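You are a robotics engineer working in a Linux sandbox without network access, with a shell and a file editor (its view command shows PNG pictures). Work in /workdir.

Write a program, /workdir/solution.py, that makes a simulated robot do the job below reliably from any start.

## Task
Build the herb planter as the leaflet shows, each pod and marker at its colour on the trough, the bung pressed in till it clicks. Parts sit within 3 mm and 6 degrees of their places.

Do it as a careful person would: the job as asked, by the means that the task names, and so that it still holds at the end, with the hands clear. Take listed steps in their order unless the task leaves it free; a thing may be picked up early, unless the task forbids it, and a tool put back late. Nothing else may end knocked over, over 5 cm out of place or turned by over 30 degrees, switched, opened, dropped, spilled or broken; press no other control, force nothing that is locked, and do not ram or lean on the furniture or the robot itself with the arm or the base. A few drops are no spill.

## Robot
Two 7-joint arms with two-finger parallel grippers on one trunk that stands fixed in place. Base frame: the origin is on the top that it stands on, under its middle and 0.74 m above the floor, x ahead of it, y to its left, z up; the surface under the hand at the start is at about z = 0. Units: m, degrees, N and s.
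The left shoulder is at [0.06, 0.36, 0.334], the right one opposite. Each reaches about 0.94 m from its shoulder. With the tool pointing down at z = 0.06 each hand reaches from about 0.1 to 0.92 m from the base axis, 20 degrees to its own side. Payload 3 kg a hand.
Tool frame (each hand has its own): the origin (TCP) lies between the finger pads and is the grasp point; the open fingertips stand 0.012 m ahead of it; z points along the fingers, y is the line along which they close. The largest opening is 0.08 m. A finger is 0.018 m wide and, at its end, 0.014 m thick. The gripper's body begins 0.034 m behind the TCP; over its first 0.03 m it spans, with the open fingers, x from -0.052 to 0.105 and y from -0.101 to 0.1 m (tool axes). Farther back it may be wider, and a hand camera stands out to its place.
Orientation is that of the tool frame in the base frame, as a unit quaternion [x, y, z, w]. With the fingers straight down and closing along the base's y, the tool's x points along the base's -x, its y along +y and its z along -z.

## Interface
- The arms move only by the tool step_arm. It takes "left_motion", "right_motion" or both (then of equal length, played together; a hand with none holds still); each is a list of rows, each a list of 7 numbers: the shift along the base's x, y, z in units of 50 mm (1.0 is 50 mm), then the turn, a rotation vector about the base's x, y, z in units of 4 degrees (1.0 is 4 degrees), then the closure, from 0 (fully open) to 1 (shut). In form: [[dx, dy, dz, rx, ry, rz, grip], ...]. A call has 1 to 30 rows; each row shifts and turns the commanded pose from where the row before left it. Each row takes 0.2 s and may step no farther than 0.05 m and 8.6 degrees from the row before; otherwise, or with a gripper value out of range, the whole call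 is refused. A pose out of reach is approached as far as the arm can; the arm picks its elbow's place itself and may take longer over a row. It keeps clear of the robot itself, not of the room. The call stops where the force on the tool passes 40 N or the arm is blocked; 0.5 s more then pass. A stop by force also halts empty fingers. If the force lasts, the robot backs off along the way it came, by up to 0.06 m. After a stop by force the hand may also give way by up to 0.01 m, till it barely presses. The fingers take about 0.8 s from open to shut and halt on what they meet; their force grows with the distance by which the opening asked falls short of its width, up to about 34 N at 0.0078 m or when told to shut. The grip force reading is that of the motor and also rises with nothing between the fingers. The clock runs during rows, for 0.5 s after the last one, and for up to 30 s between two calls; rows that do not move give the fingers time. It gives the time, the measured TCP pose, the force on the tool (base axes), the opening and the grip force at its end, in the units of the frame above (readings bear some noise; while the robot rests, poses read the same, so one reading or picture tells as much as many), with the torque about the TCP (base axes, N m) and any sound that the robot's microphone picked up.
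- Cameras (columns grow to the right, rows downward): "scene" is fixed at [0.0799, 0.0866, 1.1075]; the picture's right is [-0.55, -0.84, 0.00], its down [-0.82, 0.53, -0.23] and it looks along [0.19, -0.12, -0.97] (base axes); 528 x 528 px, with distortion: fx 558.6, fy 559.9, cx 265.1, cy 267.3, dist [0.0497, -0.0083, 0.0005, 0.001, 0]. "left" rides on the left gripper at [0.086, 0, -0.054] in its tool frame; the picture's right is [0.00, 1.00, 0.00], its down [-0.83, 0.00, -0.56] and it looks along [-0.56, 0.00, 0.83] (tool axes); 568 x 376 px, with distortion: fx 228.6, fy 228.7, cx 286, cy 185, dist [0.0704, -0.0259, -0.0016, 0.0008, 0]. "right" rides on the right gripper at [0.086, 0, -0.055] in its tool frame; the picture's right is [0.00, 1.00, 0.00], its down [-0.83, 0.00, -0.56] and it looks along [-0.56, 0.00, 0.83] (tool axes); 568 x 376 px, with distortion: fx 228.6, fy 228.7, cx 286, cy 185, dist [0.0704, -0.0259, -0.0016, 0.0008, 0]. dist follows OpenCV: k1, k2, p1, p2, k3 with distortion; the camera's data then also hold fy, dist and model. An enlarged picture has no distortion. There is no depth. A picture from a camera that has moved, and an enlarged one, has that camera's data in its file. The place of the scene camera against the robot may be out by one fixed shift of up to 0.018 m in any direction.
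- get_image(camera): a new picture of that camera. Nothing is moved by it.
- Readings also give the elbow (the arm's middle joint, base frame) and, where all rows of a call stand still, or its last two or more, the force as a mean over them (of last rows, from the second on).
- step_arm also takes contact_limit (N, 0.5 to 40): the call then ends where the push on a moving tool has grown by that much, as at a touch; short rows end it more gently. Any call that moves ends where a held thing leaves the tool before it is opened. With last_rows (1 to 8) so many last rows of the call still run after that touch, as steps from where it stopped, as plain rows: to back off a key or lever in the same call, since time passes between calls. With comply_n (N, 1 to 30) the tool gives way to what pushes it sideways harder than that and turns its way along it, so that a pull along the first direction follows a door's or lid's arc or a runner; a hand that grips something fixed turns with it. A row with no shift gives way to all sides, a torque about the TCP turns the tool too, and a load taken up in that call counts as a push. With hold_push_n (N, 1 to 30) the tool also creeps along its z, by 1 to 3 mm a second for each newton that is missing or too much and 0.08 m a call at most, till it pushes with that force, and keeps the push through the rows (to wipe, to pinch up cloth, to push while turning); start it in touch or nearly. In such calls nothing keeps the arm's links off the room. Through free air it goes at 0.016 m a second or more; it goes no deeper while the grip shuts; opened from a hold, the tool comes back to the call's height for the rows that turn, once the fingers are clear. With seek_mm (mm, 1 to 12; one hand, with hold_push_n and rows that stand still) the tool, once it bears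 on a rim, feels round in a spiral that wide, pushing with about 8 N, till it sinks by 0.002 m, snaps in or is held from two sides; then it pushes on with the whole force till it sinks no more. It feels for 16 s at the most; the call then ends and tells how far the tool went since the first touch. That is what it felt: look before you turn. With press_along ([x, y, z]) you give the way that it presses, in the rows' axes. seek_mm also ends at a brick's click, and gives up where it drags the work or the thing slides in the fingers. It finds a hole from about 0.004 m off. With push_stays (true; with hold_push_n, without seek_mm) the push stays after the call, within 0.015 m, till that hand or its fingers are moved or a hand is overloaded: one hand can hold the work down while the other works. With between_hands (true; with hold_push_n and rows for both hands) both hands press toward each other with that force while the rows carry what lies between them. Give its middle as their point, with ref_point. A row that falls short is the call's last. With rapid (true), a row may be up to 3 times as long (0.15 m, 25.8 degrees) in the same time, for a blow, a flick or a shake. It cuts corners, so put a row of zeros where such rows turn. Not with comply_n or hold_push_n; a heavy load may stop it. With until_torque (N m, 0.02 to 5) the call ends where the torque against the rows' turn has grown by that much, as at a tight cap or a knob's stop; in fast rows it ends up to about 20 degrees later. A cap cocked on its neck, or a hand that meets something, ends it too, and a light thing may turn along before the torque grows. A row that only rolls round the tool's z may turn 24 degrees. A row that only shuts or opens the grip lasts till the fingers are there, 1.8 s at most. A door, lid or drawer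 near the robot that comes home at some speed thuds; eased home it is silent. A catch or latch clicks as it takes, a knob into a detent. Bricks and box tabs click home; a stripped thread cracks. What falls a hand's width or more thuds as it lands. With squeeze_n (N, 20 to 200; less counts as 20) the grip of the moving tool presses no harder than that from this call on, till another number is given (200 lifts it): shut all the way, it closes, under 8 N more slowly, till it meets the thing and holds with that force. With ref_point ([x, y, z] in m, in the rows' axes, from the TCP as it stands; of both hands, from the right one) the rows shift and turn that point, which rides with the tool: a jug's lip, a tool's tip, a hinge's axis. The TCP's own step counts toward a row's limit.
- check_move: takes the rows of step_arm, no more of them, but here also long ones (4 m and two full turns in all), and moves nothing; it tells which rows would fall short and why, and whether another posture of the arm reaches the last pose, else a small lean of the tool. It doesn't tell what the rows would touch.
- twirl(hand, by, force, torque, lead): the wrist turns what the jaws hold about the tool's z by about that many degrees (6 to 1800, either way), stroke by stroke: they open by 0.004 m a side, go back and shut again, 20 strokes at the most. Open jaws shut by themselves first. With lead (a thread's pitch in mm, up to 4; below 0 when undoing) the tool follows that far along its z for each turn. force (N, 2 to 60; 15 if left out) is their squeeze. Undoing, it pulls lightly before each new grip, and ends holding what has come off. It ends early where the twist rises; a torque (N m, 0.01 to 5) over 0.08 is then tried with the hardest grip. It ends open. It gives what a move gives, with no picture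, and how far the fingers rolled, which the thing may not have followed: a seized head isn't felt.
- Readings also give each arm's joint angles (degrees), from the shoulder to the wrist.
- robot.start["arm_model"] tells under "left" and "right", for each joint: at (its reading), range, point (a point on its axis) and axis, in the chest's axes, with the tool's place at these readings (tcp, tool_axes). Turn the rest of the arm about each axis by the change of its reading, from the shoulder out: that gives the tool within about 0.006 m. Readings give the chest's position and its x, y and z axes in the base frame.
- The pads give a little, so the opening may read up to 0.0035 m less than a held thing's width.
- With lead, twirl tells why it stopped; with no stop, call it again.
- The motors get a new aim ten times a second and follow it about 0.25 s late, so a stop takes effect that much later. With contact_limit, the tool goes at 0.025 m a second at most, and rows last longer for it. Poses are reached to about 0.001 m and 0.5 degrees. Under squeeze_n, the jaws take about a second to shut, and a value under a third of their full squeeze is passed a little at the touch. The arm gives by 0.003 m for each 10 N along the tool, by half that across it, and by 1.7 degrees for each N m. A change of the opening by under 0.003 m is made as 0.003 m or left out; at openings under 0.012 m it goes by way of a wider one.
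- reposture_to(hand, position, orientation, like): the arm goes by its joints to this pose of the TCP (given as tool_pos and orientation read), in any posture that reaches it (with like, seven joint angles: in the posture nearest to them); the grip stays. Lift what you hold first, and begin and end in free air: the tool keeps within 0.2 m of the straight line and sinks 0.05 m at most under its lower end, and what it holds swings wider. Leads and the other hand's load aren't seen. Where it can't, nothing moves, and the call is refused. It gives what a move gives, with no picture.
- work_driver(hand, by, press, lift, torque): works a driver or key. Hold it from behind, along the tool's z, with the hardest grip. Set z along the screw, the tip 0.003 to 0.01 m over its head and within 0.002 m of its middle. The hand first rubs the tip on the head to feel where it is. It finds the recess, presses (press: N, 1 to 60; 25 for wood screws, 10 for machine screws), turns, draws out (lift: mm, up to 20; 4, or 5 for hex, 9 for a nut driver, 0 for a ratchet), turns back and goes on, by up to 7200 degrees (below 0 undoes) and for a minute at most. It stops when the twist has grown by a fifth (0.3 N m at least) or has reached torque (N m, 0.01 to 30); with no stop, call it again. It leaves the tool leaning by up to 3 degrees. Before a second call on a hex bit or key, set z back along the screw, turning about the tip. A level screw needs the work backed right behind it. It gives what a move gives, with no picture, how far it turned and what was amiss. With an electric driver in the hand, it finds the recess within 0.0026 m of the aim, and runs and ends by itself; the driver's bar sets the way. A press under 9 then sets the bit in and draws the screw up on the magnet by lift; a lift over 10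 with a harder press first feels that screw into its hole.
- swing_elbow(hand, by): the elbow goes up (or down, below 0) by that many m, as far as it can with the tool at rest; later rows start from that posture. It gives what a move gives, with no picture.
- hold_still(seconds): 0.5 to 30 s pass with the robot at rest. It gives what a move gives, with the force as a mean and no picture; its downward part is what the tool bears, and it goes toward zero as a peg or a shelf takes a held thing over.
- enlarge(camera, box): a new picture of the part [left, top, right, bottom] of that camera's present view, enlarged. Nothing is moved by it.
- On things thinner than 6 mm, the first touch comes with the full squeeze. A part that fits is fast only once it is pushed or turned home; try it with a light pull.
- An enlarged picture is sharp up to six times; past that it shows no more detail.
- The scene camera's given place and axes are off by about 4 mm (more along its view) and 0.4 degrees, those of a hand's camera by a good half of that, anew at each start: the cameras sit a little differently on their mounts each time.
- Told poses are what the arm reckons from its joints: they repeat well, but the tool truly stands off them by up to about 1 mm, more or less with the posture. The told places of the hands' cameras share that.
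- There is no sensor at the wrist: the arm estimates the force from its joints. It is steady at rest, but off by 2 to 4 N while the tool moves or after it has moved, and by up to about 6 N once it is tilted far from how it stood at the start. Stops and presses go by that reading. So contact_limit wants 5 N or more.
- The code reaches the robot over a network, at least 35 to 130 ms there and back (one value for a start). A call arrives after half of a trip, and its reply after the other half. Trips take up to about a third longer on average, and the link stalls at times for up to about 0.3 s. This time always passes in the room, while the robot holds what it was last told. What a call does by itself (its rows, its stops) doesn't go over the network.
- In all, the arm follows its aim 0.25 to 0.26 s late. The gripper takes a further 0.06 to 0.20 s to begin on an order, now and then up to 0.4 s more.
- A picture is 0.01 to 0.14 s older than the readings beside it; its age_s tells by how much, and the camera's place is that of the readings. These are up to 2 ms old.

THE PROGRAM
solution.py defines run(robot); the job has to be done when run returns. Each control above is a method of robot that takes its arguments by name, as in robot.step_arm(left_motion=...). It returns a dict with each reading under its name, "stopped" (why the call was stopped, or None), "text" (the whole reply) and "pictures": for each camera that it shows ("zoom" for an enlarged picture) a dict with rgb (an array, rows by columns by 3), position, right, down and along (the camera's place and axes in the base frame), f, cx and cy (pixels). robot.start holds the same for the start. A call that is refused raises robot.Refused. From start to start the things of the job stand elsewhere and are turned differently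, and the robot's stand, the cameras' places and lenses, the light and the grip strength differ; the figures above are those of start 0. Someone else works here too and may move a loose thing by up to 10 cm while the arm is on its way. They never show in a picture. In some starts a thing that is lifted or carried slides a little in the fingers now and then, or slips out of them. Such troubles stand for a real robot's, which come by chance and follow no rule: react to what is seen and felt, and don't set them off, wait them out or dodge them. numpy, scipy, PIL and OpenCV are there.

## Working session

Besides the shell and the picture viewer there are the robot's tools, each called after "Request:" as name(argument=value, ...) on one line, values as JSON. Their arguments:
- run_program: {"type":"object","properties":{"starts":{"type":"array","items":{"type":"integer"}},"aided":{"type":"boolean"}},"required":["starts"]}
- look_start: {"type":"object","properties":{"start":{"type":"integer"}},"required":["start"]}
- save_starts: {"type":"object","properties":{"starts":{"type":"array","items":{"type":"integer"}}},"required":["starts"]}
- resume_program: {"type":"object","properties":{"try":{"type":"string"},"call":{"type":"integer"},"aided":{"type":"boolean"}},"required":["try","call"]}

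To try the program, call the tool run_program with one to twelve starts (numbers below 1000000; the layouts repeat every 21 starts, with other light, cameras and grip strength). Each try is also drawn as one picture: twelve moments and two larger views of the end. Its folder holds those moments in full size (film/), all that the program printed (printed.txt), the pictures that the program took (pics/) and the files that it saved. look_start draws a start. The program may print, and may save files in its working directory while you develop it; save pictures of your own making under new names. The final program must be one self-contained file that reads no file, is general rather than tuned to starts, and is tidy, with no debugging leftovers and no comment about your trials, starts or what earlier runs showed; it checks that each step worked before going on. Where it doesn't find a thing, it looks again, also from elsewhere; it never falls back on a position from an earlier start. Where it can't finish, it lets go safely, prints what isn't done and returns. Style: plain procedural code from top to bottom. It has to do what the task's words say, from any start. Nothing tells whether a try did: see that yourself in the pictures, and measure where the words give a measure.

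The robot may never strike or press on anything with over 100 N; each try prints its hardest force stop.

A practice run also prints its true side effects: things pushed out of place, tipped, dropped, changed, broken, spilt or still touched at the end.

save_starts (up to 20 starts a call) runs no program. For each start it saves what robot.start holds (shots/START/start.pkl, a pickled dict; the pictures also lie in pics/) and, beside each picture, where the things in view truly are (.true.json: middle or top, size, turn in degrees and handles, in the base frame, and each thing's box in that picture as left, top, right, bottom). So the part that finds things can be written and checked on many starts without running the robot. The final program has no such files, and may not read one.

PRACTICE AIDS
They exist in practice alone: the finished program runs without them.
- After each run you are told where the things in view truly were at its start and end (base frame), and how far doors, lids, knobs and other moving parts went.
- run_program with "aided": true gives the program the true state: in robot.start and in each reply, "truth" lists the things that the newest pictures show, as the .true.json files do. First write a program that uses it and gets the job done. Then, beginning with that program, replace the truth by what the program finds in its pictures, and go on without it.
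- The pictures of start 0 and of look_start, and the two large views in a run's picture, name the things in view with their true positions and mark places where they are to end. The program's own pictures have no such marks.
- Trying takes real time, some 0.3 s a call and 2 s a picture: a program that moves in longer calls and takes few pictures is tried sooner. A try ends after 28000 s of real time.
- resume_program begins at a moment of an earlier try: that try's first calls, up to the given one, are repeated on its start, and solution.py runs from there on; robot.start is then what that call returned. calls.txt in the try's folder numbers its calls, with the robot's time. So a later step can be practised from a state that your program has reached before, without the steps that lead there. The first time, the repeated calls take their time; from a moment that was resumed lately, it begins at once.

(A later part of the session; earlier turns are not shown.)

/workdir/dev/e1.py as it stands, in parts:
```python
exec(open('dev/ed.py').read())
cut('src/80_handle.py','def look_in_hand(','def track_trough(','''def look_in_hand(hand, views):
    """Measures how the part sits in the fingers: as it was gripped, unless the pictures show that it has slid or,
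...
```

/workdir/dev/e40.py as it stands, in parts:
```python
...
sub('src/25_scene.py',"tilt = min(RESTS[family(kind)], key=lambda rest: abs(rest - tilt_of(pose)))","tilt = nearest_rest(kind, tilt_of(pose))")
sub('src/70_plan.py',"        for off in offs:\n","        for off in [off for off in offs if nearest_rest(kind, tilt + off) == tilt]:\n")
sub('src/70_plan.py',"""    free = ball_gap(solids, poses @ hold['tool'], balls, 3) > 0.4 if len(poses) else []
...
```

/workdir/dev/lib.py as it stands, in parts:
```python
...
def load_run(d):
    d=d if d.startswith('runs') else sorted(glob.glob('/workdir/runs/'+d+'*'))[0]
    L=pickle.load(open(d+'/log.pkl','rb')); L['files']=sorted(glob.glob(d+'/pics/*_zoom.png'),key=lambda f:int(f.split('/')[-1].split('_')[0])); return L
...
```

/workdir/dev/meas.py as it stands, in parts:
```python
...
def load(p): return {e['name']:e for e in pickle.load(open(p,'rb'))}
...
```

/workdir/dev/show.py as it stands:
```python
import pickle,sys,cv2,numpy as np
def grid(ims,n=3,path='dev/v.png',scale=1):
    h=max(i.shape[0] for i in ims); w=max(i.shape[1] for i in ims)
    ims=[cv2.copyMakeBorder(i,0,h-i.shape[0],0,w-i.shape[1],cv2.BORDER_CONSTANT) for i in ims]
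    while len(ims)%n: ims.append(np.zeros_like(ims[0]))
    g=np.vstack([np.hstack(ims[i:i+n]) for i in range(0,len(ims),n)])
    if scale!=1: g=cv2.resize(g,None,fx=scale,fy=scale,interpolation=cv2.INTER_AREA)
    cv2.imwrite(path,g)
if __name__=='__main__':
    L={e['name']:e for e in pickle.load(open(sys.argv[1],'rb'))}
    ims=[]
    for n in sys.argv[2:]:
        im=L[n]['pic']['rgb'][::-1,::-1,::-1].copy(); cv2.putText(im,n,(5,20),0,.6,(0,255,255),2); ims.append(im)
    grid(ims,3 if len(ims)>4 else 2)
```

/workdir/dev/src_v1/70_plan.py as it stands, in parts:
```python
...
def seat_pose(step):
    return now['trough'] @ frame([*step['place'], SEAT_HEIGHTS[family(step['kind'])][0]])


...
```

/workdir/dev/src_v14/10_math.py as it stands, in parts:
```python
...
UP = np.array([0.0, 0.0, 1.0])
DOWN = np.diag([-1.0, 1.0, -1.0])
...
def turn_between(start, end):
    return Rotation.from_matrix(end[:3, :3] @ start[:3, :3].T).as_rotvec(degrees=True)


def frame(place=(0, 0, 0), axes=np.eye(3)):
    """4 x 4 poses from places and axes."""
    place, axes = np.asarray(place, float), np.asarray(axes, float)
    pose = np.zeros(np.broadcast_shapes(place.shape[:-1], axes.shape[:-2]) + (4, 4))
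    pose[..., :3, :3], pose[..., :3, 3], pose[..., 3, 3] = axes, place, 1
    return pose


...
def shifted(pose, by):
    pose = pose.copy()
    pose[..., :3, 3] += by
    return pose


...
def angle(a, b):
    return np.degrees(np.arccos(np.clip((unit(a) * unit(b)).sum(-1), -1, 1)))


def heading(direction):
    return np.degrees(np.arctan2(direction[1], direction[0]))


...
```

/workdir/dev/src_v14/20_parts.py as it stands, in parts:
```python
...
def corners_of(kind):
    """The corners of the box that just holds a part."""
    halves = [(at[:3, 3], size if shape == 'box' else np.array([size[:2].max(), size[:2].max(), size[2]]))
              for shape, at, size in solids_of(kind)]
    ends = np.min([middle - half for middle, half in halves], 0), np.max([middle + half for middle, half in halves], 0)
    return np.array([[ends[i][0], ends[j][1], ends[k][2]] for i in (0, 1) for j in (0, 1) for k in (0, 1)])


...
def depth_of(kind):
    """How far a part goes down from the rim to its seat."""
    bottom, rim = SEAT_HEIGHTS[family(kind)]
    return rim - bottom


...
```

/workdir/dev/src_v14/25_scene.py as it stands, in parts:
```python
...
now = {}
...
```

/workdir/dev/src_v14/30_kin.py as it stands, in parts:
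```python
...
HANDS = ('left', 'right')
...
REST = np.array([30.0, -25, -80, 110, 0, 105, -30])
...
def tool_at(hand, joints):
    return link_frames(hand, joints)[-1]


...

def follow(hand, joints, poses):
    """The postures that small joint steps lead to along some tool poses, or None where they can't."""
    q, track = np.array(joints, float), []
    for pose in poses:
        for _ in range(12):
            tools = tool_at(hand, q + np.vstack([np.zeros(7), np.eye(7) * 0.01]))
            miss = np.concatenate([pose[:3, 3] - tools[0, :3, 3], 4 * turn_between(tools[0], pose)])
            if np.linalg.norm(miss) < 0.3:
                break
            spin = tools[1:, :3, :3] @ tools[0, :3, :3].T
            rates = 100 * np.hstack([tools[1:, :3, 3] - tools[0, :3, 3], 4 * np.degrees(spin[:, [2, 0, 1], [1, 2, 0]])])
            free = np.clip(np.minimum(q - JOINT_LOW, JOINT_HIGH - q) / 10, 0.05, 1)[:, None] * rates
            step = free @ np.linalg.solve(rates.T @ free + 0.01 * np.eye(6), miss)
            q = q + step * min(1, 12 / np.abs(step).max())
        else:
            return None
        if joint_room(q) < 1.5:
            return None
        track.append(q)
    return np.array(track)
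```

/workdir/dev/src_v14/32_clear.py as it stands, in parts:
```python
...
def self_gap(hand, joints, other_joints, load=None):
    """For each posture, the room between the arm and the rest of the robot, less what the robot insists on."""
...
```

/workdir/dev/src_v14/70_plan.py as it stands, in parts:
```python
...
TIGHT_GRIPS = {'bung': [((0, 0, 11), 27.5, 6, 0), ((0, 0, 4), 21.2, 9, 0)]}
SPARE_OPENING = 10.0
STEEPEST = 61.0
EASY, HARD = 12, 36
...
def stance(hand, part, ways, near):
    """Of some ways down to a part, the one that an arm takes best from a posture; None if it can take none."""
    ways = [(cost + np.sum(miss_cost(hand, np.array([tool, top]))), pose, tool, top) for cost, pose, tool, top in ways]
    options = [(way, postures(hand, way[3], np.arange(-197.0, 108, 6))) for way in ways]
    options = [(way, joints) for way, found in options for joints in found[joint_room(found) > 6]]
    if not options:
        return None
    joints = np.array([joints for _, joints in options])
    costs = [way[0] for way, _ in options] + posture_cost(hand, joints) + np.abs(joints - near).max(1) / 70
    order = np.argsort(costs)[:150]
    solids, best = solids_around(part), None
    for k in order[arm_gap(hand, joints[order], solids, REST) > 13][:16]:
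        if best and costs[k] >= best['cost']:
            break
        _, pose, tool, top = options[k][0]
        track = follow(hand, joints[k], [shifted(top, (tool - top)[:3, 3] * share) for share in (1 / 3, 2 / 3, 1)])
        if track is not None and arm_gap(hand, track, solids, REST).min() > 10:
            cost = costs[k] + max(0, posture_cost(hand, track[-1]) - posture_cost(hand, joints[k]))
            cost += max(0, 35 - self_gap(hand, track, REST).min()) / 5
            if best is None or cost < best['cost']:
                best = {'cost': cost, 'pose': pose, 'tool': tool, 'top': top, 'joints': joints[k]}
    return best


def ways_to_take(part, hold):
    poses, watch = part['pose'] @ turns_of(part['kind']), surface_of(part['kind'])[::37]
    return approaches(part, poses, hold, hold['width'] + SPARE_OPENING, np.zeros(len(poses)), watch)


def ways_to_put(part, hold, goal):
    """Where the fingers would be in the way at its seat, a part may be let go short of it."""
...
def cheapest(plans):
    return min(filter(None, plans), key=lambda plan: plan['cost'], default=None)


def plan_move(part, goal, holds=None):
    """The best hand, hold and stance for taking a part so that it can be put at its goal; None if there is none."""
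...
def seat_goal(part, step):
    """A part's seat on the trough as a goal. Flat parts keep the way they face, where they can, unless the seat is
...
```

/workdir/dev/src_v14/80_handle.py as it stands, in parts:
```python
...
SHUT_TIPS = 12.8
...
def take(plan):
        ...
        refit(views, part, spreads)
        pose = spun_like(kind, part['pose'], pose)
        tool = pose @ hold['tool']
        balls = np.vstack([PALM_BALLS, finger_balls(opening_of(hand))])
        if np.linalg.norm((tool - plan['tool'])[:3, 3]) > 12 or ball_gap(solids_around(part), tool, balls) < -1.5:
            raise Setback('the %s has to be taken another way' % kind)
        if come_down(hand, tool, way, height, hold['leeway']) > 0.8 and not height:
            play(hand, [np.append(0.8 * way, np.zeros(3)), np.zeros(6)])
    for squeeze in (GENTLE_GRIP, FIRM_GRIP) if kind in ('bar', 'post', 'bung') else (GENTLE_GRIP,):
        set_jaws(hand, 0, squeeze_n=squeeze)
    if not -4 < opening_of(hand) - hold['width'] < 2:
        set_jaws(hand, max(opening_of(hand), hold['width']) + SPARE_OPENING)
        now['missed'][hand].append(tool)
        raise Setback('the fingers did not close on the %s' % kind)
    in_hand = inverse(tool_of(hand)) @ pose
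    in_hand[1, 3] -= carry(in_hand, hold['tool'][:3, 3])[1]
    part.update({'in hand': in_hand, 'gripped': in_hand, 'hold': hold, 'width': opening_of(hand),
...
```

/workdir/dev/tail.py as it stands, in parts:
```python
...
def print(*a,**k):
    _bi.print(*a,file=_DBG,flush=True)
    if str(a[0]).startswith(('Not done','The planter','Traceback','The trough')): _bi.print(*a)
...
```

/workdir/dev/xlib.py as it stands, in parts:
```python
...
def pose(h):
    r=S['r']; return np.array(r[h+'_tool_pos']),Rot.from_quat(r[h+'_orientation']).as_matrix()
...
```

```bash
cd /workdir && export OMP_NUM_THREADS=1 OPENBLAS_NUM_THREADS=1 && cat > dev/sing2.py <<'P'
exec(open('dev/lib.py').read())
R=pickle.load(open('dev/sing.pkl','rb'))
C=[r for r in R if r['force']>0]
print(len(C),'touch stops')
def sig(h,q):
    tools=tool_at(h,np.array(q)+np.vstack([np.zeros(7),np.eye(7)*.01]))
    spin=tools[1:,:3,:3]@tools[0,:3,:3].T
    J=100*np.hstack([tools[1:,:3,3]-tools[0,:3,3],4*np.degrees(spin[:,[2,0,1],[1,2,0]])])
    return np.linalg.svd(J)[1][-1]
for r in C: r['sig']=sig(r['h'],r['q']); r['gap']=float(self_gap(r['h'],np.array([r['q']]),REST)[0])
print('sigma pct',np.percentile([r['sig'] for r in C],[0,1,5,25,50]))
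print('gap pct',np.percentile([r['gap'] for r in C],[0,1,5,25,50]))
for r in C:
    if r['q'][3]>158 or r['force']>44: print(r['run'],r['t'],r['h'][0],r['force'],'snap' if r['snap'] else '',np.round(r['q']),np.round(np.array(r['p'])*1000),'dp %.0f de %.0f sig %.2f gap %.0f'%(r['dp'],r['de'],r['sig'],r['gap']),r['open'])
V=[r for r in R if 4<r['dp']<45 and abs(r['p'][2]-r['p0'][2])*1000>.9*r['dp'] and r['p'][2]<r['p0'][2]]
for lo in range(130,175,5):
    x=[r['de']/r['dp'] for r in V if lo<=r['q'][3]<lo+5]
    if x: print(lo,len(x),np.percentile(x,[50,90,99,100]))
P
python3 dev/sing2.py | cut -c1-190 | tail -75
```

```text
082_start212 1585.5 r 1  [ -60.  -14.   91.  159. -135.   -2.  -10.] [ 319. -198.   96.] dp 21 de 29 sig 0.69 gap 48 0.034
083_start218 703.7 r 1  [ 70.  -3. -33. 165. -61.  11.  94.] [ 309. -109.  110.] dp 6 de 11 sig 0.65 gap 52 0.0337
083_start218 707.1 r 1  [ 70.  -2. -32. 165. -62.  11.  95.] [ 311. -108.  110.] dp 1 de 3 sig 0.62 gap 51 0.0337
083_start219 662.9 r 1  [ 26.  -8.   5. 164.   2.  24. -46.] [ 370. -175.  137.] dp 26 de 30 sig 1.22 gap 70 0.015
083_start219 738.7 r 1  [ 27.   1.  13. 165. -24.  10.  63.] [ 322. -110.   96.] dp 21 de 31 sig 0.50 gap 70 0.0339
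083_start219 834.8 r 1  [ -25.   -4.   42.  165. -135.    5.  -29.] [ 322. -242.   95.] dp 21 de 35 sig 0.52 gap 29 0.0339
083_start219 957.7 r 1  [  19.   -6.   -6.  168.   -9.   33. -189.] [ 334. -297.   96.] dp 59 de 75 sig 1.59 gap 70 0.0189
083_start220 569.3 r 1  [ 18.   2.  30. 159. -24.  15.  71.] [308. -51. 110.] dp 7 de 11 sig 0.66 gap 70 0.034
083_start220 673.9 r 1  [ -60.  -14.   93.  159. -134.   -3.  -10.] [ 308. -182.   93.] dp 21 de 31 sig 0.68 gap 46 0.034
083_start221 676.3 r 1  [   6.  -10.   22.  161.    9.   36. -177.] [ 364. -203.  140.] dp 26 de 28 sig 1.60 gap 70 0.0147
083_start221 712.5 r 1  [ 33.  -0.  14. 162. -20.  14.  64.] [311. -73. 112.] dp 6 de 10 sig 0.69 gap 70 0.0336
083_start221 717.6 r 1  [ 32.   3.  13. 161. -27.  12.  70.] [311. -73.  97.] dp 15 de 20 sig 0.61 gap 70 0.0336
083_start221 813.7 r 1  [ -55.  -10.   82.  161. -137.   -1.  -16.] [ 314. -206.   97.] dp 20 de 31 sig 0.53 gap 34 0.0336
083_start221 938.6 r 1  [  16.  -17.    6.  166.   -1.   46. -190.] [ 329. -259.  151.] dp 5 de 6 sig 2.24 gap 70 0.0192
083_start221 941.9 r 1  [  16.  -17.    6.  166.   -1.   46. -190.] [ 329. -259.  151.] dp 1 de 1 sig 2.24 gap 70 0.0192
083_start222 125.7 r 1  [ -57.   -6.  102.  168.   31.   12. -165.] [ 318. -170.   79.] dp 4 de 6 sig 0.26 gap 56 0.023
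083_start222 162.9 r 1  [  15.    5.   32.  158.   -9.   18. -110.] [318. -70.  96.] dp 50 de 68 sig 0.79 gap 70 0.0499
083_start222 307.4 r 1  [ 49.   2.  -1. 158.  -2.  20. -70.] [318. -70. 105.] dp 56 de 60 sig 0.99 gap 70 0.0336
083_start222 671.5 r 1  [ 47.   1.   4. 165. -26.  12.  76.] [271. -71.  95.] dp 23 de 31 sig 0.59 gap 55 0.0341
083_start222 935.5 r 1  [ 42.  -3.  -7. 164. 155.  -4.  29.] [ 284. -255.   96.] dp 59 de 80 sig 0.14 gap 51 0.0192
083_start223 418.8 r 1  [  3.  -4.  28. 165.   9.  18.   6.] [ 364. -188.  107.] dp 56 de 73 sig 0.87 gap 70 0.0334
083_start223 625.2 r 1  [ 48.   4.   0. 159. -22.  13.  68.] [313. -57.  98.] dp 21 de 25 sig 0.71 gap 70 0.0334
083_start223 729.2 r 1  [ -59.  -14.   90.  158. -138.   -3.  -10.] [ 316. -190.   98.] dp 20 de 28 sig 0.68 gap 48 0.0334
083_start223 997.8 r 1  [   9.   -5.   16.  166.   -1.   33. -186.] [ 328. -243.   96.] dp 59 de 73 sig 1.53 gap 70 0.0186
083_start224 299.8 r 1  [ -6.   2.  34. 159.  -8.  26. -10.] [ 375. -188.   94.] dp 50 de 67 sig 1.04 gap 70 0.0512
083_start224 809.2 r 1  [ -68.  -13.   98.  158. -134.   -1.  -14.] [ 321. -190.   91.] dp 21 de 31 sig 0.58 gap 50 0.0338
083_start225 168.9 r 1  [ 33.   3.   9. 160.  -3.  17. -13.] [ 339. -104.   95.] dp 50 de 58 sig 0.88 gap 70 0.0512
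083_start225 213.2 r 1  [ 38.  -0.  -4. 162.  -3.  26.  -6.] [ 339. -170.   94.] dp 50 de 58 sig 1.24 gap 70 0.05
083_start225 533.5 r 1  [  14.   -7.   11.  158.    0.   51. -183.] [ 336. -236.  135.] dp 26 de 26 sig 2.24 gap 70 0.0148
083_start225 578.2 r 1  [ 62.  -0. -19. 167. -30.  10.  75.] [ 293. -103.   94.] dp 22 de 33 sig 0.56 gap 70 0.034
083_start226 369.7 r 1  [ 29.  -4.  -2. 164.   4.  28.  11.] [ 354. -210.  106.] dp 55 de 64 sig 1.33 gap 70 0.0339
083_start226 550.9 r 1  [ 18.  -0.  29. 162. -20.  15.  69.] [314. -75. 112.] dp 5 de 8 sig 0.65 gap 70 0.0336
083_start226 554.1 r 1  [ 18.   4.  27. 161. -28.  13.  75.] [314. -76.  97.] dp 1 de 2 sig 0.60 gap 70 0.0336
083_start226 657.2 r 1  [ -55.  -16.   87.  160. -138.   -4.   -4.] [ 304. -207.   95.] dp 21 de 27 sig 0.76 gap 36 0.0339
083_start227 374.0 r 1  [ 20.  -4.   6. 167.  -0.  17.  -2.] [ 365. -214.  105.] dp 56 de 73 sig 0.89 gap 70 0.0338
083_start227 580.4 r 1  [ 46.   4.  -2. 161. -24.  12.  69.] [320. -81.  94.] dp 21 de 27 sig 0.64 gap 70 0.0341
083_start227 673.7 r 1  [ -46.  -16.   75.  161. -141.   -5.   -7.] [ 316. -213.  112.] dp 21 de 26 sig 0.69 gap 30 0.0331
083_start228 621.4 r 1  [ 40.   1.  19. 160. -20.  16.  77.] [249. -23. 110.] dp 6 de 8 sig 0.73 gap 28 0.034
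083_start228 627.0 r 1  [ 40.   4.  17. 160. -28.  14.  83.] [249. -23.  95.] dp 15 de 20 sig 0.66 gap 26 0.034
083_start228 664.5 r 1  [ 47.  -3.   8. 168.   4.  16.  50.] [252. -89.  98.] dp 21 de 29 sig 0.81 gap 57 0.0336
083_start228 820.7 l 1  [ 12.   6.  44. 159. -14.  18. -19.] [256.  32.  94.] dp 6 de 12 sig 0.71 gap 55 0.027
083_start228 823.6 l 1  [ 12.   6.  44. 159. -14.  18. -19.] [256.  32.  94.] dp 0 de 0 sig 0.70 gap 54 0.027
083_start228 833.0 l 1  [ 13.   6.  43. 158. -15.  19. -18.] [254.  33.  90.] dp 0 de 0 sig 0.75 gap 53 0.027
083_start228 848.3 l 1  [ 11.   3.  47. 160.  -7.  18. -21.] [255.  33. 101.] dp 8 de 15 sig 0.65 gap 52 0.0
083_start228 851.1 l 1 snap [ 11.   4.  46. 160. -10.  18. -18.] [255.  34.  98.] dp 4 de 7 sig 0.65 gap 55 0.0
083_start228 902.7 r 1  [  26.   -2.    2.  164. -155.   -3.  -29.] [ 263. -210.   94.] dp 59 de 85 sig 0.14 gap 61 0.0194
083_start228 952.2 r 1  [ -5. -20.  49. 171.  27.  42. -14.] [ 264. -209.  116.] dp 11 de 18 sig 1.43 gap 59 0.0123
083_start229 606.2 r 1  [ 31.   4.  14. 160. -28.  12.  71.] [316. -71.  95.] dp 21 de 30 sig 0.61 gap 70 0.0341
083_start229 706.6 r 1  [ -60.  -11.   89.  160. -137.   -0.  -15.] [ 318. -202.   95.] dp 21 de 33 sig 0.56 gap 41 0.0341
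083_start229 827.8 r 1  [  13.   -4.    9.  166.   -4.   33. -186.] [ 331. -257.   95.] dp 59 de 73 sig 1.59 gap 70 0.0192
091_start227 1255.8 r 1  [-20. -37.  44. 168.  35.  46. -97.] [ 363. -270.  199.] dp 6 de 7 sig 1.98 gap 70 0.0317
091_start227 1259.1 r 1  [-20. -36.  44. 168.  35.  45. -97.] [ 363. -269.  197.] dp 1 de 1 sig 1.96 gap 70 0.0317
093_start237 173.6 r 1  [ 30.  -1.  17. 166.   0.  15. -46.] [ 294. -108.   94.] dp 51 de 68 sig 0.73 gap 70 0.0514
093_start237 533.5 r 1  [  1. -15.  52. 165.  27.  27. -50.] [ 294. -109.  135.] dp 26 de 38 sig 1.14 gap 70 0.0151
093_start237 617.5 r 1  [ 15. -17.  12. 169.   8.  42.   1.] [ 303. -240.  134.] dp 26 de 32 sig 2.05 gap 70 0.0151
093_start237 659.4 r 1  [  2. -15.  57. 167.  37.  32.  20.] [ 249. -112.  116.] dp 6 de 10 sig 1.20 gap 57 0.0336
093_start237 663.9 r 1  [ -1. -10.  59. 167.  34.  27.  23.] [ 249. -112.  102.] dp 6 de 14 sig 0.95 gap 63 0.0336
093_start237 1075.0 r 1  [-13.   6.  66. 162. -20.  17. -21.] [252. -56.  91.] dp 6 de 28 sig 0.40 gap 54 0.0266
093_start237 1076.8 r 46  [-13.   6.  66. 162. -20.  17. -21.] [252. -56.  91.] dp 0 de 0 sig 0.40 gap 54 0.0266
093_start237 1078.0 r 1  [-13.   6.  66. 162. -20.  17. -21.] [252. -56.  91.] dp 0 de 0 sig 0.40 gap 54 0.0266
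093_start237 1079.0 r 1  [-13.   6.  66. 162. -20.  17. -21.] [252. -55.  91.] dp 0 de 0 sig 0.40 gap 54 0.0266
093_start237 1080.3 r 1  [-13.   6.  66. 162. -20.  17. -21.] [252. -55.  91.] dp 0 de 1 sig 0.40 gap 54 0.0266
093_start237 1093.3 r 58  [ -1.   4.  56. 163. -15.  16. -24.] [252. -56.  90.] dp 5 de 14 sig 0.46 gap 53 0.0266
093_start237 1096.3 r 1  [ -1.   4.  56. 162. -16.  16. -23.] [252. -56.  90.] dp 0 de 0 sig 0.46 gap 53 0.0266
093_start237 1103.3 r 80 snap [  0.   6.  53. 162. -21.  17. -19.] [252. -56.  85.] dp 6 de 13 sig 0.55 gap 53 0.0266
093_start237 1104.2 r 1  [  0.   6.  53. 162. -21.  17. -19.] [251. -56.  85.] dp 0 de 0 sig 0.54 gap 53 0.0266
130 283 [0.81 0.92 1.07 1.22]
135 307 [0.88 1.09 1.96 2.36]
140 327 [0.87 1.05 1.36 4.31]
145 487 [ 0.96  1.18  1.58 36.3 ]
150 570 [0.96 1.23 1.8  4.38]
155 680 [1.15 1.45 1.89 3.3 ]
160 516 [1.31 1.72 2.36 4.65]
165 529 [1.4  2.17 3.3  3.89]
170 39 [1.5  2.29 5.48 6.93]
```

```bash
cd /workdir && ls runs/093_start237/pics | grep -E "^(49[0-9]|5[0-3][0-9])_.*png" | tr '\n' ' '; python3 - <<'P'
import cv2,numpy as np,glob
fs=[f'runs/093_start237/pics/{n}_zoom.png' for n in (499,501,502,517,518)]
fs+= [f for f in sorted(glob.glob('runs/093_start237/pics/*_zoom.png')) if 519<int(f.split('/')[-1][:3])][:1]
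ims=[cv2.resize(cv2.imread(f)[::-1,::-1],(500,400)) for f in fs]
cv2.imwrite('dev/v.png',np.vstack([np.hstack(ims[:3]),np.hstack(ims[3:6])]))
P
grep -n "" runs/092_start237/calls.txt | awk -F: '$1>=470 && $1<=530 {printf "%s | ", $2}'
```

```text
498_zoom.png 500_zoom.png 511_zoom.png 513_zoom.png 521_zoom.png 523_zoom.png 525_zoom.png 537_zoom.png 539_zoom.png 470 1022.9 s step_arm | 471 1023.0 s enlarge | 472 1023.1 s enlarge | 473 1026.5 s step_arm | 474 1026.6 s enlarge | 475 1026.7 s enlarge | 476 1029.7 s step_arm | 477 1031.5 s step_arm | 478 1032.8 s step_arm | 479 1040.2 s step_arm | 480 1040.8 s step_arm | 481 1041.7 s step_arm | 482 1043.5 s step_arm | 483 1045.5 s step_arm | 484 1049.9 s step_arm | 485 1052.8 s reposture_to | 486 1055.9 s reposture_to | 487 1058.0 s reposture_to | 488 1060.0 s reposture_to | 489 1060.8 s step_arm | 490 1064.0 s step_arm | 491 1067.8 s step_arm | 492 1070.9 s step_arm | 493 1072.5 s step_arm | 494 1086.8 s step_arm | 495 1089.4 s reposture_to | 496 1092.1 s reposture_to | 497 1094.5 s reposture_to | 498 1095.4 s step_arm | 499 1095.5 s enlarge | 500 1100.6 s step_arm | 501 1100.8 s enlarge | 502 1103.8 s step_arm | 503 1106.5 s step_arm | 504 1108.9 s step_arm | 505 1112.0 s reposture_to | 506 1112.9 s reposture_to | 507 1113.8 s step_arm | 508 1113.9 s enlarge | 509 1114.1 s enlarge | 510 1117.3 s step_arm | 511 1117.4 s enlarge | 512 1117.5 s enlarge | 513 1124.9 s step_arm | 514 1125.8 s step_arm | 515 1127.6 s step_arm | 516 1129.6 s step_arm | 517 1129.7 s enlarge | 518 1141.2 s step_arm | 519 1143.9 s reposture_to | 520 1146.5 s reposture_to | 521 1148.6 s reposture_to | 522 1150.6 s reposture_to | 523 1151.4 s step_arm | 524 1151.6 s enlarge | 525 1157.3 s step_arm | 526 1157.4 s enlarge | 527 1162.2 s step_arm | 528 1164.8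 s step_arm | 529 1167.2 s step_arm | 530 1168.6 s reposture_to | [ WARN:0@0.007] global loadsave.cpp:275 findDecoder imread_('runs/093_start237/pics/499_zoom.png'): can't open/read file: check file path/integrity
Traceback (most recent call last):
  File "<stdin>", line 4, in <module>
TypeError: 'NoneType' object is not subscriptable
```

View /workdir/dev/v.png

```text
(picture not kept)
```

```bash
cd /workdir && export OMP_NUM_THREADS=1 OPENBLAS_NUM_THREADS=1 && cat > dev/sing3.py <<'P'
exec(open('dev/lib.py').read())
R=pickle.load(open('dev/sing.pkl','rb'))
C=[r for r in R if r['force']>0]
def sens(h,q):
    tools=tool_at(h,np.array(q)+np.vstack([np.zeros(7),np.eye(7)*.01]))
    spin=tools[1:,:3,:3]@tools[0,:3,:3].T
    J=100*np.hstack([tools[1:,:3,3]-tools[0,:3,3],4*np.degrees(spin[:,[2,0,1],[1,2,0]])])
    return np.linalg.norm(np.linalg.pinv(J)[2])
for r in C: r['s']=sens(r['h'],r['q'])
print('all',len(C),np.percentile([r['s'] for r in C],[5,25,50,75,90,95,99,100]))
B=[r for r in C if .025<r['open']<.0285 and .08<r['p'][2]<.1 or r['open']==0]
print('bung',len(B),np.percentile([r['s'] for r in B],[5,25,50,75,90,95,99,100]))
seen=set()
for r in sorted(B,key=lambda r:-r['s']):
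    k=(r['run'],r['force']>1,r['open']==0)
    if k not in seen and len(seen)<22: seen.add(k); print(r['run'],r['t'],r['h'][0],r['force'],np.round(r['q']),np.round(np.array(r['p'])*1000),'%.2f'%r['s'],r['open'])
print(); seen=set()
for r in sorted(C,key=lambda r:-r['s']):
    k=(r['run'],round(r['open'],2))
    if k not in seen and len(seen)<16: seen.add(k); print(r['run'],r['t'],r['h'][0],r['force'],np.round(r['q']),np.round(np.array(r['p'])*1000),'%.2f'%r['s'],r['open'])
print([(r['force'],round(r['s'],2)) for r in C if r['force']>1])
fs=[f'runs/093_start237/pics/{n}_zoom.png' for n in (498,500,511,513,521,523)]
L=load_run('093_start237'); ims=[cv2.resize(cv2.imread(L['files'][i])[::-1,::-1],(500,400)) for i in (145,146,147,150,152,153)]
cv2.imwrite('dev/v.png',np.vstack([np.hstack(ims[:3]),np.hstack(ims[3:6])]))
P
python3 dev/sing3.py | cut -c1-170; cat src/90_run.py; cat dev/mkresume.py dev/limit.py
```

```text
all 1316 [0.17 0.23 0.3  0.43 0.71 0.96 2.08 3.58]
bung 395 [0.18 0.23 0.27 0.36 0.61 0.92 2.13 2.14]
093_start237 1075.0 r 1 [-13.   6.  66. 162. -20.  17. -21.] [252. -56.  91.] 2.14 0.0266
093_start237 1076.8 r 46 [-13.   6.  66. 162. -20.  17. -21.] [252. -56.  91.] 2.14 0.0266
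057_start144 796.3 l 1 [ 10.   6.  46. 160. -17.  17. -16.] [252.  36.  90.] 1.09 0.0265
083_start228 851.1 l 1 [ 11.   4.  46. 160. -10.  18. -18.] [255.  34.  98.] 1.03 0.0
057_start144 811.3 l 1 [ 12.   3.  46. 160.  -7.  18. -25.] [253.  35. 100.] 1.00 0.0
057_start144 813.6 l 40 [ 12.   4.  45. 160. -10.  18. -23.] [254.  34.  97.] 0.99 0.0
071_start312 879.6 l 1 [ 12.   4.  45. 159.  -8.  18. -25.] [255.  33.  98.] 0.96 0.0
083_start228 823.6 l 1 [ 12.   6.  44. 159. -14.  18. -19.] [256.  32.  94.] 0.95 0.027
071_start312 860.9 l 1 [ 20.   6.  37. 160. -13.  16. -21.] [249.  33.  89.] 0.90 0.0266
061_start303 889.7 r 1 [  0.   8.  45. 154. -17.  20. -23.] [329. -54.  99.] 0.78 0.0
061_start303 870.4 r 1 [ -2.  11.  46. 153. -24.  21. -25.] [330. -52.  92.] 0.76 0.0269
060_start159 848.1 r 1 [ 11.   8.  43. 155. -14.  21. -13.] [279. -17. 100.] 0.75 0.0
063_start177 819.2 r 1 [  1.  10.  43. 153. -21.  21. -27.] [330. -54.  92.] 0.72 0.0264
083_start219 896.9 r 1 [  6.  10.  38. 154. -22.  19. -25.] [328. -55.  89.] 0.71 0.0266
060_start156 900.2 r 1 [  6.   7.  40. 155. -13.  20. -27.] [329. -54. 102.] 0.69 0.0
060_start156 880.9 r 1 [  8.  10.  37. 153. -19.  20. -29.] [331. -53.  91.] 0.65 0.0267
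060_start164 928.8 r 1 [  5.  11.  43. 150. -18.  23.  76.] [328. -26. 102.] 0.61 0.0
057_start136 693.7 l 1 [  3.  14.  47. 148. -25.  25.  -8.] [316.   4. 101.] 0.60 0.0
060_start164 931.6 r 40 [  6.  12.  42. 150. -20.  23.  77.] [328. -26.  98.] 0.59 0.0
060_start159 828.6 r 1 [  5.  13.  50. 149. -28.  32. -10.] [280. -16.  95.] 0.59 0.0266
075_start201 865.0 l 1 [ 14.  12.  43. 149. -20.  24. -28.] [280. -16. 103.] 0.59 0.0
061_start306 1165.8 l 1 [ 13.  12.  43. 149. -21.  23. -21.] [281. -17. 101.] 0.58 0.0

083_start222 125.7 r 1 [ -57.   -6.  102.  168.   31.   12. -165.] [ 318. -170.   79.] 3.58 0.023
061_start306 132.2 r 1 [ -54.   -6.   99.  168.   30.   13. -164.] [ 318. -170.   80.] 3.55 0.023
075_start201 126.5 r 1 [ -55.   -7.  100.  168.   33.   13. -166.] [ 319. -170.   80.] 3.13 0.0232
077_start204 1891.2 r 1 [  14.   -2.   -8.  164. -156.   -4.  -30.] [ 294. -291.   94.] 2.85 0.019
073_start321 905.9 r 1 [  32.   -8.  -33.  171. -149.   -2.  -50.] [ 268. -296.   97.] 2.82 0.0192
075_start195 1110.1 r 1 [  35.   -7.  -34.  170. -155.   -2.  -42.] [ 271. -296.   94.] 2.56 0.019
061_start300 1259.7 r 1 [  28.   -7.  -27.  170. -152.   -3.  -45.] [ 267. -297.   97.] 2.54 0.0189
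060_start153 925.6 r 1 [  29.   -7.  -27.  170. -152.   -2.  -45.] [ 269. -296.   95.] 2.52 0.0196
093_start237 1075.0 r 1 [-13.   6.  66. 162. -20.  17. -21.] [252. -56.  91.] 2.14 0.0266
060_start159 125.8 r 1 [ -39.   -8.   85.  168.   35.   15. -168.] [ 318. -170.   87.] 2.13 0.0228
083_start228 902.7 r 1 [  26.   -2.    2.  164. -155.   -3.  -29.] [ 263. -210.   94.] 1.80 0.0194
042_start123 722.8 r 1 [ 67.   6.   6. 161. 120. -16. -50.] [ 250. -154.   96.] 1.68 0.034
071_start313 727.1 r 1 [ -61.  -10.   89.  160. -135.    0.  -17.] [ 318. -202.   94.] 1.49 0.0339
042_start112 621.1 r 1 [ -65.  -11.   93.  159. -140.   -1.  -10.] [ 321. -209.   94.] 1.48 0.034
075_start196 781.0 r 1 [ -65.  -11.   93.  159. -139.   -0.  -11.] [ 322. -208.   93.] 1.44 0.0339
042_start116 677.2 r 1 [ -62.  -11.   90.  160. -134.   -0.  -18.] [ 316. -204.   92.] 1.44 0.034
[(40, np.float64(0.54)), (40, np.float64(0.21)), (40, np.float64(0.99)), (40, np.float64(0.21)), (40, np.float64(0.59)), (40, np.float64(0.67)), (70, np.float64(0.19)), (
# ---------------------------------------------------------------- the job

MOST_GOES = 16

# After how many steps the planter is looked over, before the next ones cover or hem in these parts, and at the end.
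STAGES = [(4, ('basket',)), (7, ('pod',)), (18, STANDING), (19, STANDING)]


def steps_for(herbs):
    """The leaflet's steps in their order: the kind of part and its place on the trough."""
    pots = [(k * PITCH, 8) for k in (-1, 0, 1)]
    steps = [('plate', (0, 8)),
             *[('basket', pot) for pot in pots],
             *[(herb + ' pod', pot) for herb, pot in zip(herbs, pots)],
             *[('dome', pot) for pot in pots],
             *[(herb + ' marker', (pot[0], -39)) for herb, pot in zip(herbs, pots)],
             ('bung', (-121, -30)), ('tube', (121, -30)), ('float', (121, -30)),
             *[('post', place) for place in POST_PLACES],
             ('bar', (0, 8))]
    return [{'kind': kind, 'place': place, 'spare': False, 'goes': 0} for kind, place in steps]


def parts_for(step):
    """The loose parts that could serve a step, after a search for any that have gone missing."""
    for part in lost_parts():
        if part['pose'] is None and not part['searches']:
            search(part)
    parts = [part for part in now['parts'] if part['kind'] == step['kind'] and part['seat'] is None]
    if all(part['pose'] is None for part in parts) and parts[0]['searches'] < 3:
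        search(parts[0])
    if all(part['pose'] is None for part in parts):
        raise Setback('the %s is nowhere to be seen' % step['kind'])
    return [part for part in parts if part['pose'] is not None]


def move_part(plan):
    """Takes a part and puts it at its goal; if that fails three times, it is set down."""
    part, hand, step = plan['part'], plan['hand'], plan['goal']['step']
    take(plan)
    for _ in range(3):
        if now['held'][hand]:
            attempt(put, hand, seat_goal(part, step) if step else plan['goal'])
    if now['held'][hand]:
        set_down(hand)


def bring_part(step):
    """Makes one move toward having a part at a step's seat, unless one has already fallen into place. To redo an
    earlier step, the bar has to come off first. A go in which nothing can be moved counts three times."""
    parts, bar = parts_for(step), now['parts'][-1]
    for part in parts:
        if sits_at(step, part['pose']):
            part.update(seat=step, checked=False)
            return
    if step['kind'] != 'bar' and bar['pose'] is not None and bar['pose'][2, 3] > 2 * TOP:
        bar['seat'], parts = None, [bar]
        plan = plan_to_spot(bar)
    else:
        plan = plan_step(step, parts)
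    if plan is None:
        if not attempt(nudge, parts[0]):
            step['goes'] += 2
        lose(parts[0], 'cannot be taken as it seems to lie')
    move_part(plan)


def try_step(step):
    """One go at a step: brings a part if its seat is empty, and checks the one that is there."""
    if not parts_at(step):
        bring_part(step)
    for part in parts_at(step):
        if part['kind'] != 'bung':
            confirm(part)
        elif not any(attempt(press_home, part, push) or has_clicked() for push in BUNG_PUSHES):
            lose(part, 'does not go home')
        part['checked'] = True


def steps_left(steps):
    return [step for step in steps if not any(part['checked'] for part in parts_at(step))]


def work_through(steps):
    """Works on the first step that is not done, until none is left or one has had too many goes; tells which."""
    while steps_left(steps):
        step = steps_left(steps)[0]
        if step['goes'] >= MOST_GOES:
            return False
        step['goes'] += 1
        attempt(try_step, step)
    return True


def build(steps):
    """Does the steps in stages. After each, a camera goes to where the whole planter shows, and what no longer sits
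    at its seat is put back. Gives the steps that are left."""
    for count, families in STAGES:
        if not work_through(steps[:count]):
            break
        travel('right', REST)
        aim_camera('left', carry(now['trough'], (0, 0, 100)), 0, 38, 290)
        doubt(families)
    work_through(steps)
    return steps_left(steps)


def finish(left):
    """Frees and parks the hands, and tells what is left to do."""
    for hand in HANDS:
        if now['held'][hand]:
            attempt(set_down, hand)
        rise(hand)
        travel(hand, REST)
    print('Not done: %s.' % ', '.join(step['kind'] for step in left) if left else 'The planter is built.')


def begin(robot):
    now.clear()
    now.update({'robot': robot, 'trough': None, 'fixtures': UNSEEN, 'lens': robot.start['pictures'], 'heard': '',
                'missed': {hand: [] for hand in HANDS}, 'closure': dict.fromkeys(HANDS, 0),
                'held': dict.fromkeys(HANDS), 'tool offset': dict.fromkeys(HANDS, np.zeros(3))})
    now['parts'] = [{'kind': step['kind'], 'pose': None, 'last pose': None, 'seat': None, 'checked': False,
                     'bound for': None, 'has stuck': False, 'searches': 1, 'shifts': 0} for step in steps_for(HERBS)]
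    note(robot.start)
    now['aim'] = {hand: tool_of(hand) for hand in HANDS}


def run(robot):
    begin(robot)
    travel('right', REST)
    herbs = survey() or survey()
    if herbs is None:
        print('The trough or its labels could not be made out.')
    finish(build(steps_for(herbs)) if herbs else steps_for(HERBS))
# usage: mkresume.py RUN kind [nth] -> dev/resume.py, prints the call to resume at
import sys,pickle,base64,zlib,re
d,kind=sys.argv[1:3]; nth=int(sys.argv[3]) if len(sys.argv)>3 else 0
L=pickle.load(open(d+'/log.pkl','rb'))
raw=[s for s in L['saves'] if s[0]['kind']==kind][nth][1]; s=pickle.loads(raw); t=s['readings']['t']
herbs=eval(re.search(r'survey (\[.*?\])',open(d+'/debug.txt').read()).group(1))
calls=[l.split() for l in open(d+'/calls.txt')]
k=min((i for i,c in enumerate(calls) if c[3]!='enlarge'),key=lambda i:abs(float(calls[i][1])-t))
while calls[k+1][3]=='enlarge': k+=1
print(t,calls[k],calls[k+1])
open('dev/resume.py','w').write('''

def _restore(robot):
    import base64,zlib
    begin(robot)
    s=_pk.loads(zlib.decompress(base64.b64decode(%r)))
    for h in HANDS: s['lens'][h]['rgb']=np.zeros(s['lens'][h]['rgb'],np.uint8)
    now.update(s); note(robot.hold_still(seconds=0.5))
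    steps=steps_for(%r)
    for p in now['parts']:
        for key in ('seat','bound for'):
            if p[key]: p[key]=next((st for st in steps if (st['kind'],st['place'])==(p[key]['kind'],p[key]['place'])),p[key])
    done=len(steps)-len(steps_left(steps)); STAGES[:]=[st for st in STAGES if st[0]>done]
    return steps
def begin(robot):
    now.clear(); now['robot']=robot
def _run(robot):
    finish(build(_restore(robot)))
'''%(base64.b64encode(zlib.compress(raw)).decode(),herbs))

# ======== practice only: ends the try after some real time
_T0=_tm.time(); _note1=note
def note(reply):
    if _tm.time()-_T0>22*60 or len(_LOG['views'])>90: raise RuntimeError('time box')
    return _note1(reply)
_wrap('nudge',before=lambda b:print(_t(),'nudge'),after=lambda r,c,b:print(_t(),'  nudged',_pv(b['pose'])))
_wrap('right_way_up',after=lambda r,c,b:print(_t(),'  way up',_pv(b['pose']),_pv(r)))
```

View /workdir/dev/v.png

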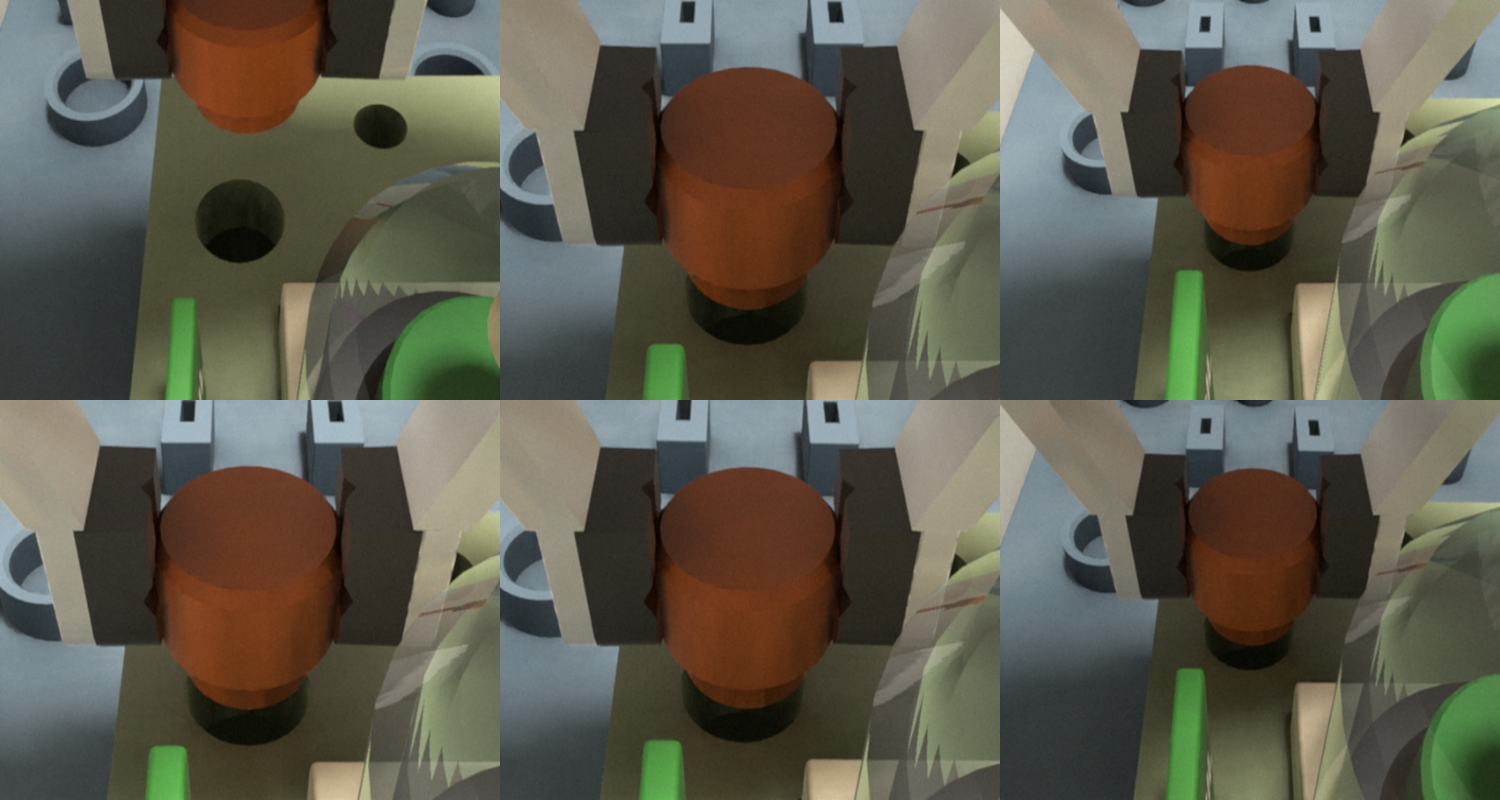

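```bash
cd /workdir && export OMP_NUM_THREADS=1 OPENBLAS_NUM_THREADS=1 && python3 - <<'P'
def sub(f,a,b):
    s=open(f).read(); assert s.count(a)==1,(f,a); open(f,'w').write(s.replace(a,b))
sub('src/30_kin.py','''def follow(hand, joints, poses):''','''def tool_rates(hand, joints):
    """The tool's pose in a posture, and how far a degree of each joint shifts and turns it; a degree counts as 4 mm."""
    tools = tool_at(hand, joints + np.vstack([np.zeros(7), np.eye(7) * 0.01]))
    spin = (tools[1:, :3, :3] @ tools[0, :3, :3].T)[:, [2, 0, 1], [1, 2, 0]]
    return tools[0], 100 * np.hstack([tools[1:, :3, 3] - tools[0, :3, 3], 4 * np.degrees(spin)])


def leverage(hand, joints):
    """The degrees that the joints turn to lower the tool by a mm. The more, the less finely the arm can press."""
    return np.linalg.norm(np.linalg.pinv(tool_rates(hand, joints)[1])[2])


def follow(hand, joints, poses):''')
sub('src/30_kin.py','''            tools = tool_at(hand, q + np.vstack([np.zeros(7), np.eye(7) * 0.01]))
            miss = np.concatenate([pose[:3, 3] - tools[0, :3, 3], 4 * turn_between(tools[0], pose)])
            if np.linalg.norm(miss) < 0.3:
                break
            spin = tools[1:, :3, :3] @ tools[0, :3, :3].T
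            rates = 100 * np.hstack([tools[1:, :3, 3] - tools[0, :3, 3], 4 * np.degrees(spin[:, [2, 0, 1], [1, 2, 0]])])
''','''            tool, rates = tool_rates(hand, q)
            miss = np.concatenate([pose[:3, 3] - tool[:3, 3], 4 * turn_between(tool, pose)])
            if np.linalg.norm(miss) < 0.3:
                break
''')
sub('src/70_plan.py','''            cost += max(0, 35 - self_gap(hand, track, REST).min()) / 5
''','''            cost += max(0, 35 - self_gap(hand, track, REST).min()) / 5
            if part['kind'] in FIRMLY_HELD:
                cost += np.clip(15 * (leverage(hand, track[-1]) - 0.7), 0, 15)
''')
sub('src/70_plan.py','''SPARE_OPENING = 10.0
''','''FIRMLY_HELD = ('bar', 'post', 'bung')
SPARE_OPENING = 10.0
''')
sub('src/80_handle.py',"if kind in ('bar', 'post', 'bung') else","if kind in FIRMLY_HELD else")
P
cat > dev/lev.py <<'P'
exec(open('dev/lib.py').read())
def show(raw,step):
    now.clear(); now.update(pickle.loads(raw))
    parts=[p for p in now['parts'] if p['kind']=='bung' and p['pose'] is not None and p['seat'] is None]
    if not parts: return None
    part=parts[0]; goal=seat_goal(part,step); plan=plan_move(part,goal)
    if not plan: return 'none'
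    h=plan['hand']; c=stance(h,part,ways_to_put(part,plan['hold'],goal),plan['joints'])
    def lev(h,c): return leverage(h,follow(h,c['joints'],[shifted(c['top'],(c['tool']-c['top'])[:3,3]*s) for s in (1/3,2/3,1)])[-1])
    out='%s c%.0f lean%.0f yaw%.0f L%.2f'%(h[0],plan['cost'],angle(c['tool'][:3,2],-UP),heading(c['tool'][:3,0]),lev(h,c))
    part['pose']=seat_pose(step); part['seat']=step
    head = corners_of('bung')[-1, 2] + SHUT_TIPS
    ways = ways_to_take(part, {'tool': frame([0, 0, head + depth_of('bung') + 2], DOWN), 'width': -SPARE_OPENING})
    st={k:stance(k,part,ways,c['joints'] if k==h else REST) for k in HANDS}
    ch=cheapest(dict(o,hand=k) for k,o in st.items() if o)
    return out+' | press %s yaw%.0f L%.2f'%(ch['hand'][0],heading(ch['tool'][:3,0]),lev(ch['hand'],ch))
for d in sys.argv[1:]:
    L=pickle.load(open(d+'/log.pkl','rb'))
    S=[s for s in L.get('saves',[]) if s[0]['kind']=='bung']
    if not S: continue
    step,raw,hs=S[-1]
    FIRMLY_HELD=(); a=show(raw,step); FIRMLY_HELD=('bar','post','bung'); b=show(raw,step)
    print(d[5:],'lay',int(d.split('start')[1])%21,a,'' if a==b else ' ==> %s'%b,flush=True)
P
(timeout 170 python3 dev/lev.py runs/093_start237 runs/083_start228 runs/083_start21? runs/083_start22[0-79] > /tmp/a.txt 2>&1 &) ; timeout 170 python3 dev/lev.py runs/071_start312 runs/075_* runs/082_* runs/077_* > /tmp/b.txt 2>&1; sleep 3; cat /tmp/a.txt /tmp/b.txt
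```

```text
093_start237 lay 6 r c9 lean0 yaw-87 L1.80 | press l yaw153 L0.23  ==> r c9 lean0 yaw-87 L0.31 | press l yaw153 L0.23
083_start228 lay 18 l c14 lean0 yaw92 L0.98 | press l yaw92 L1.13  ==> l c14 lean0 yaw92 L0.31 | press l yaw92 L0.28
083_start218 lay 8 r c20 lean37 yaw-27 L0.22 | press r yaw-102 L0.20 
083_start219 lay 9 r c21 lean0 yaw-89 L0.75 | press r yaw-89 L0.72  ==> r c31 lean7 yaw76 L0.60 | press r yaw-14 L0.37
083_start220 lay 10 l c14 lean0 yaw90 L0.25 | press l yaw90 L0.39 
083_start221 lay 11 l c14 lean0 yaw92 L0.29 | press l yaw107 L0.22 
083_start222 lay 12 r c14 lean15 yaw-105 L0.24 | press r yaw-90 L0.48 
083_start223 lay 13 r c20 lean23 yaw77 L0.20 | press r yaw61 L0.52 
083_start224 lay 14 l c12 lean0 yaw91 L0.24 | press l yaw91 L0.27 
083_start225 lay 15 l c25 lean8 yaw103 L0.24 | press l yaw103 L0.23 
083_start226 lay 16 l c17 lean8 yaw-48 L0.36 | press l yaw-48 L0.22 
083_start227 lay 17 r c20 lean30 yaw74 L0.18 | press l yaw149 L0.23 
083_start229 lay 19 l c15 lean0 yaw92 L0.32 | press l yaw107 L0.27 
071_start312 lay 18 l c15 lean0 yaw91 L0.93 | press l yaw91 L1.07  ==> l c15 lean0 yaw91 L0.39 | press l yaw91 L0.30
075_start184 lay 16 l c17 lean0 yaw87 L0.27 | press l yaw102 L0.22 
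075_start193 lay 4 None 
075_start194 lay 5 l c13 lean0 yaw93 L0.51 | press r yaw-42 L0.23 
075_start195 lay 6 r c21 lean7 yaw-87 L0.44 | press l yaw-12 L0.27  ==> l c24 lean8 yaw-72 L0.36 | press l yaw-72 L0.27
075_start196 lay 7 l c16 lean0 yaw90 L0.22 | press l yaw90 L0.22 
075_start197 lay 8 r c6 lean0 yaw-88 L0.20 | press r yaw-88 L0.20 
075_start198 lay 9 r c16 lean0 yaw-89 L0.55 | press r yaw-104 L0.39  ==> r c28 lean8 yaw76 L0.58 | press r yaw-14 L0.39
075_start199 lay 10 l c13 lean0 yaw91 L0.24 | press l yaw91 L0.23 
075_start200 lay 11 l c13 lean0 yaw92 L0.30 | press l yaw107 L0.23 
075_start201 lay 12 none 
075_start202 lay 13 l c13 lean0 yaw91 L0.24 | press l yaw91 L0.26 
082_start212 lay 2 l c14 lean0 yaw88 L0.28 | press l yaw103 L0.22 
077_start183 lay 15 l c23 lean15 yaw103 L0.32 | press l yaw103 L0.23 
077_start193 lay 4 r c31 lean45 yaw60 L0.15 | press r yaw75 L0.32 
077_start197 lay 8 r c20 lean38 yaw-27 L0.22 | press r yaw-102 L0.20 
077_start204 lay 15 r c19 lean30 yaw72 L0.19 | press r yaw57 L0.64 
077_start214 lay 4 r c28 lean45 yaw75 L0.15 | press r yaw75 L0.29 
077_start235 lay 4 r c32 lean15 yaw75 L0.23 | press r yaw75 L0.33 
```

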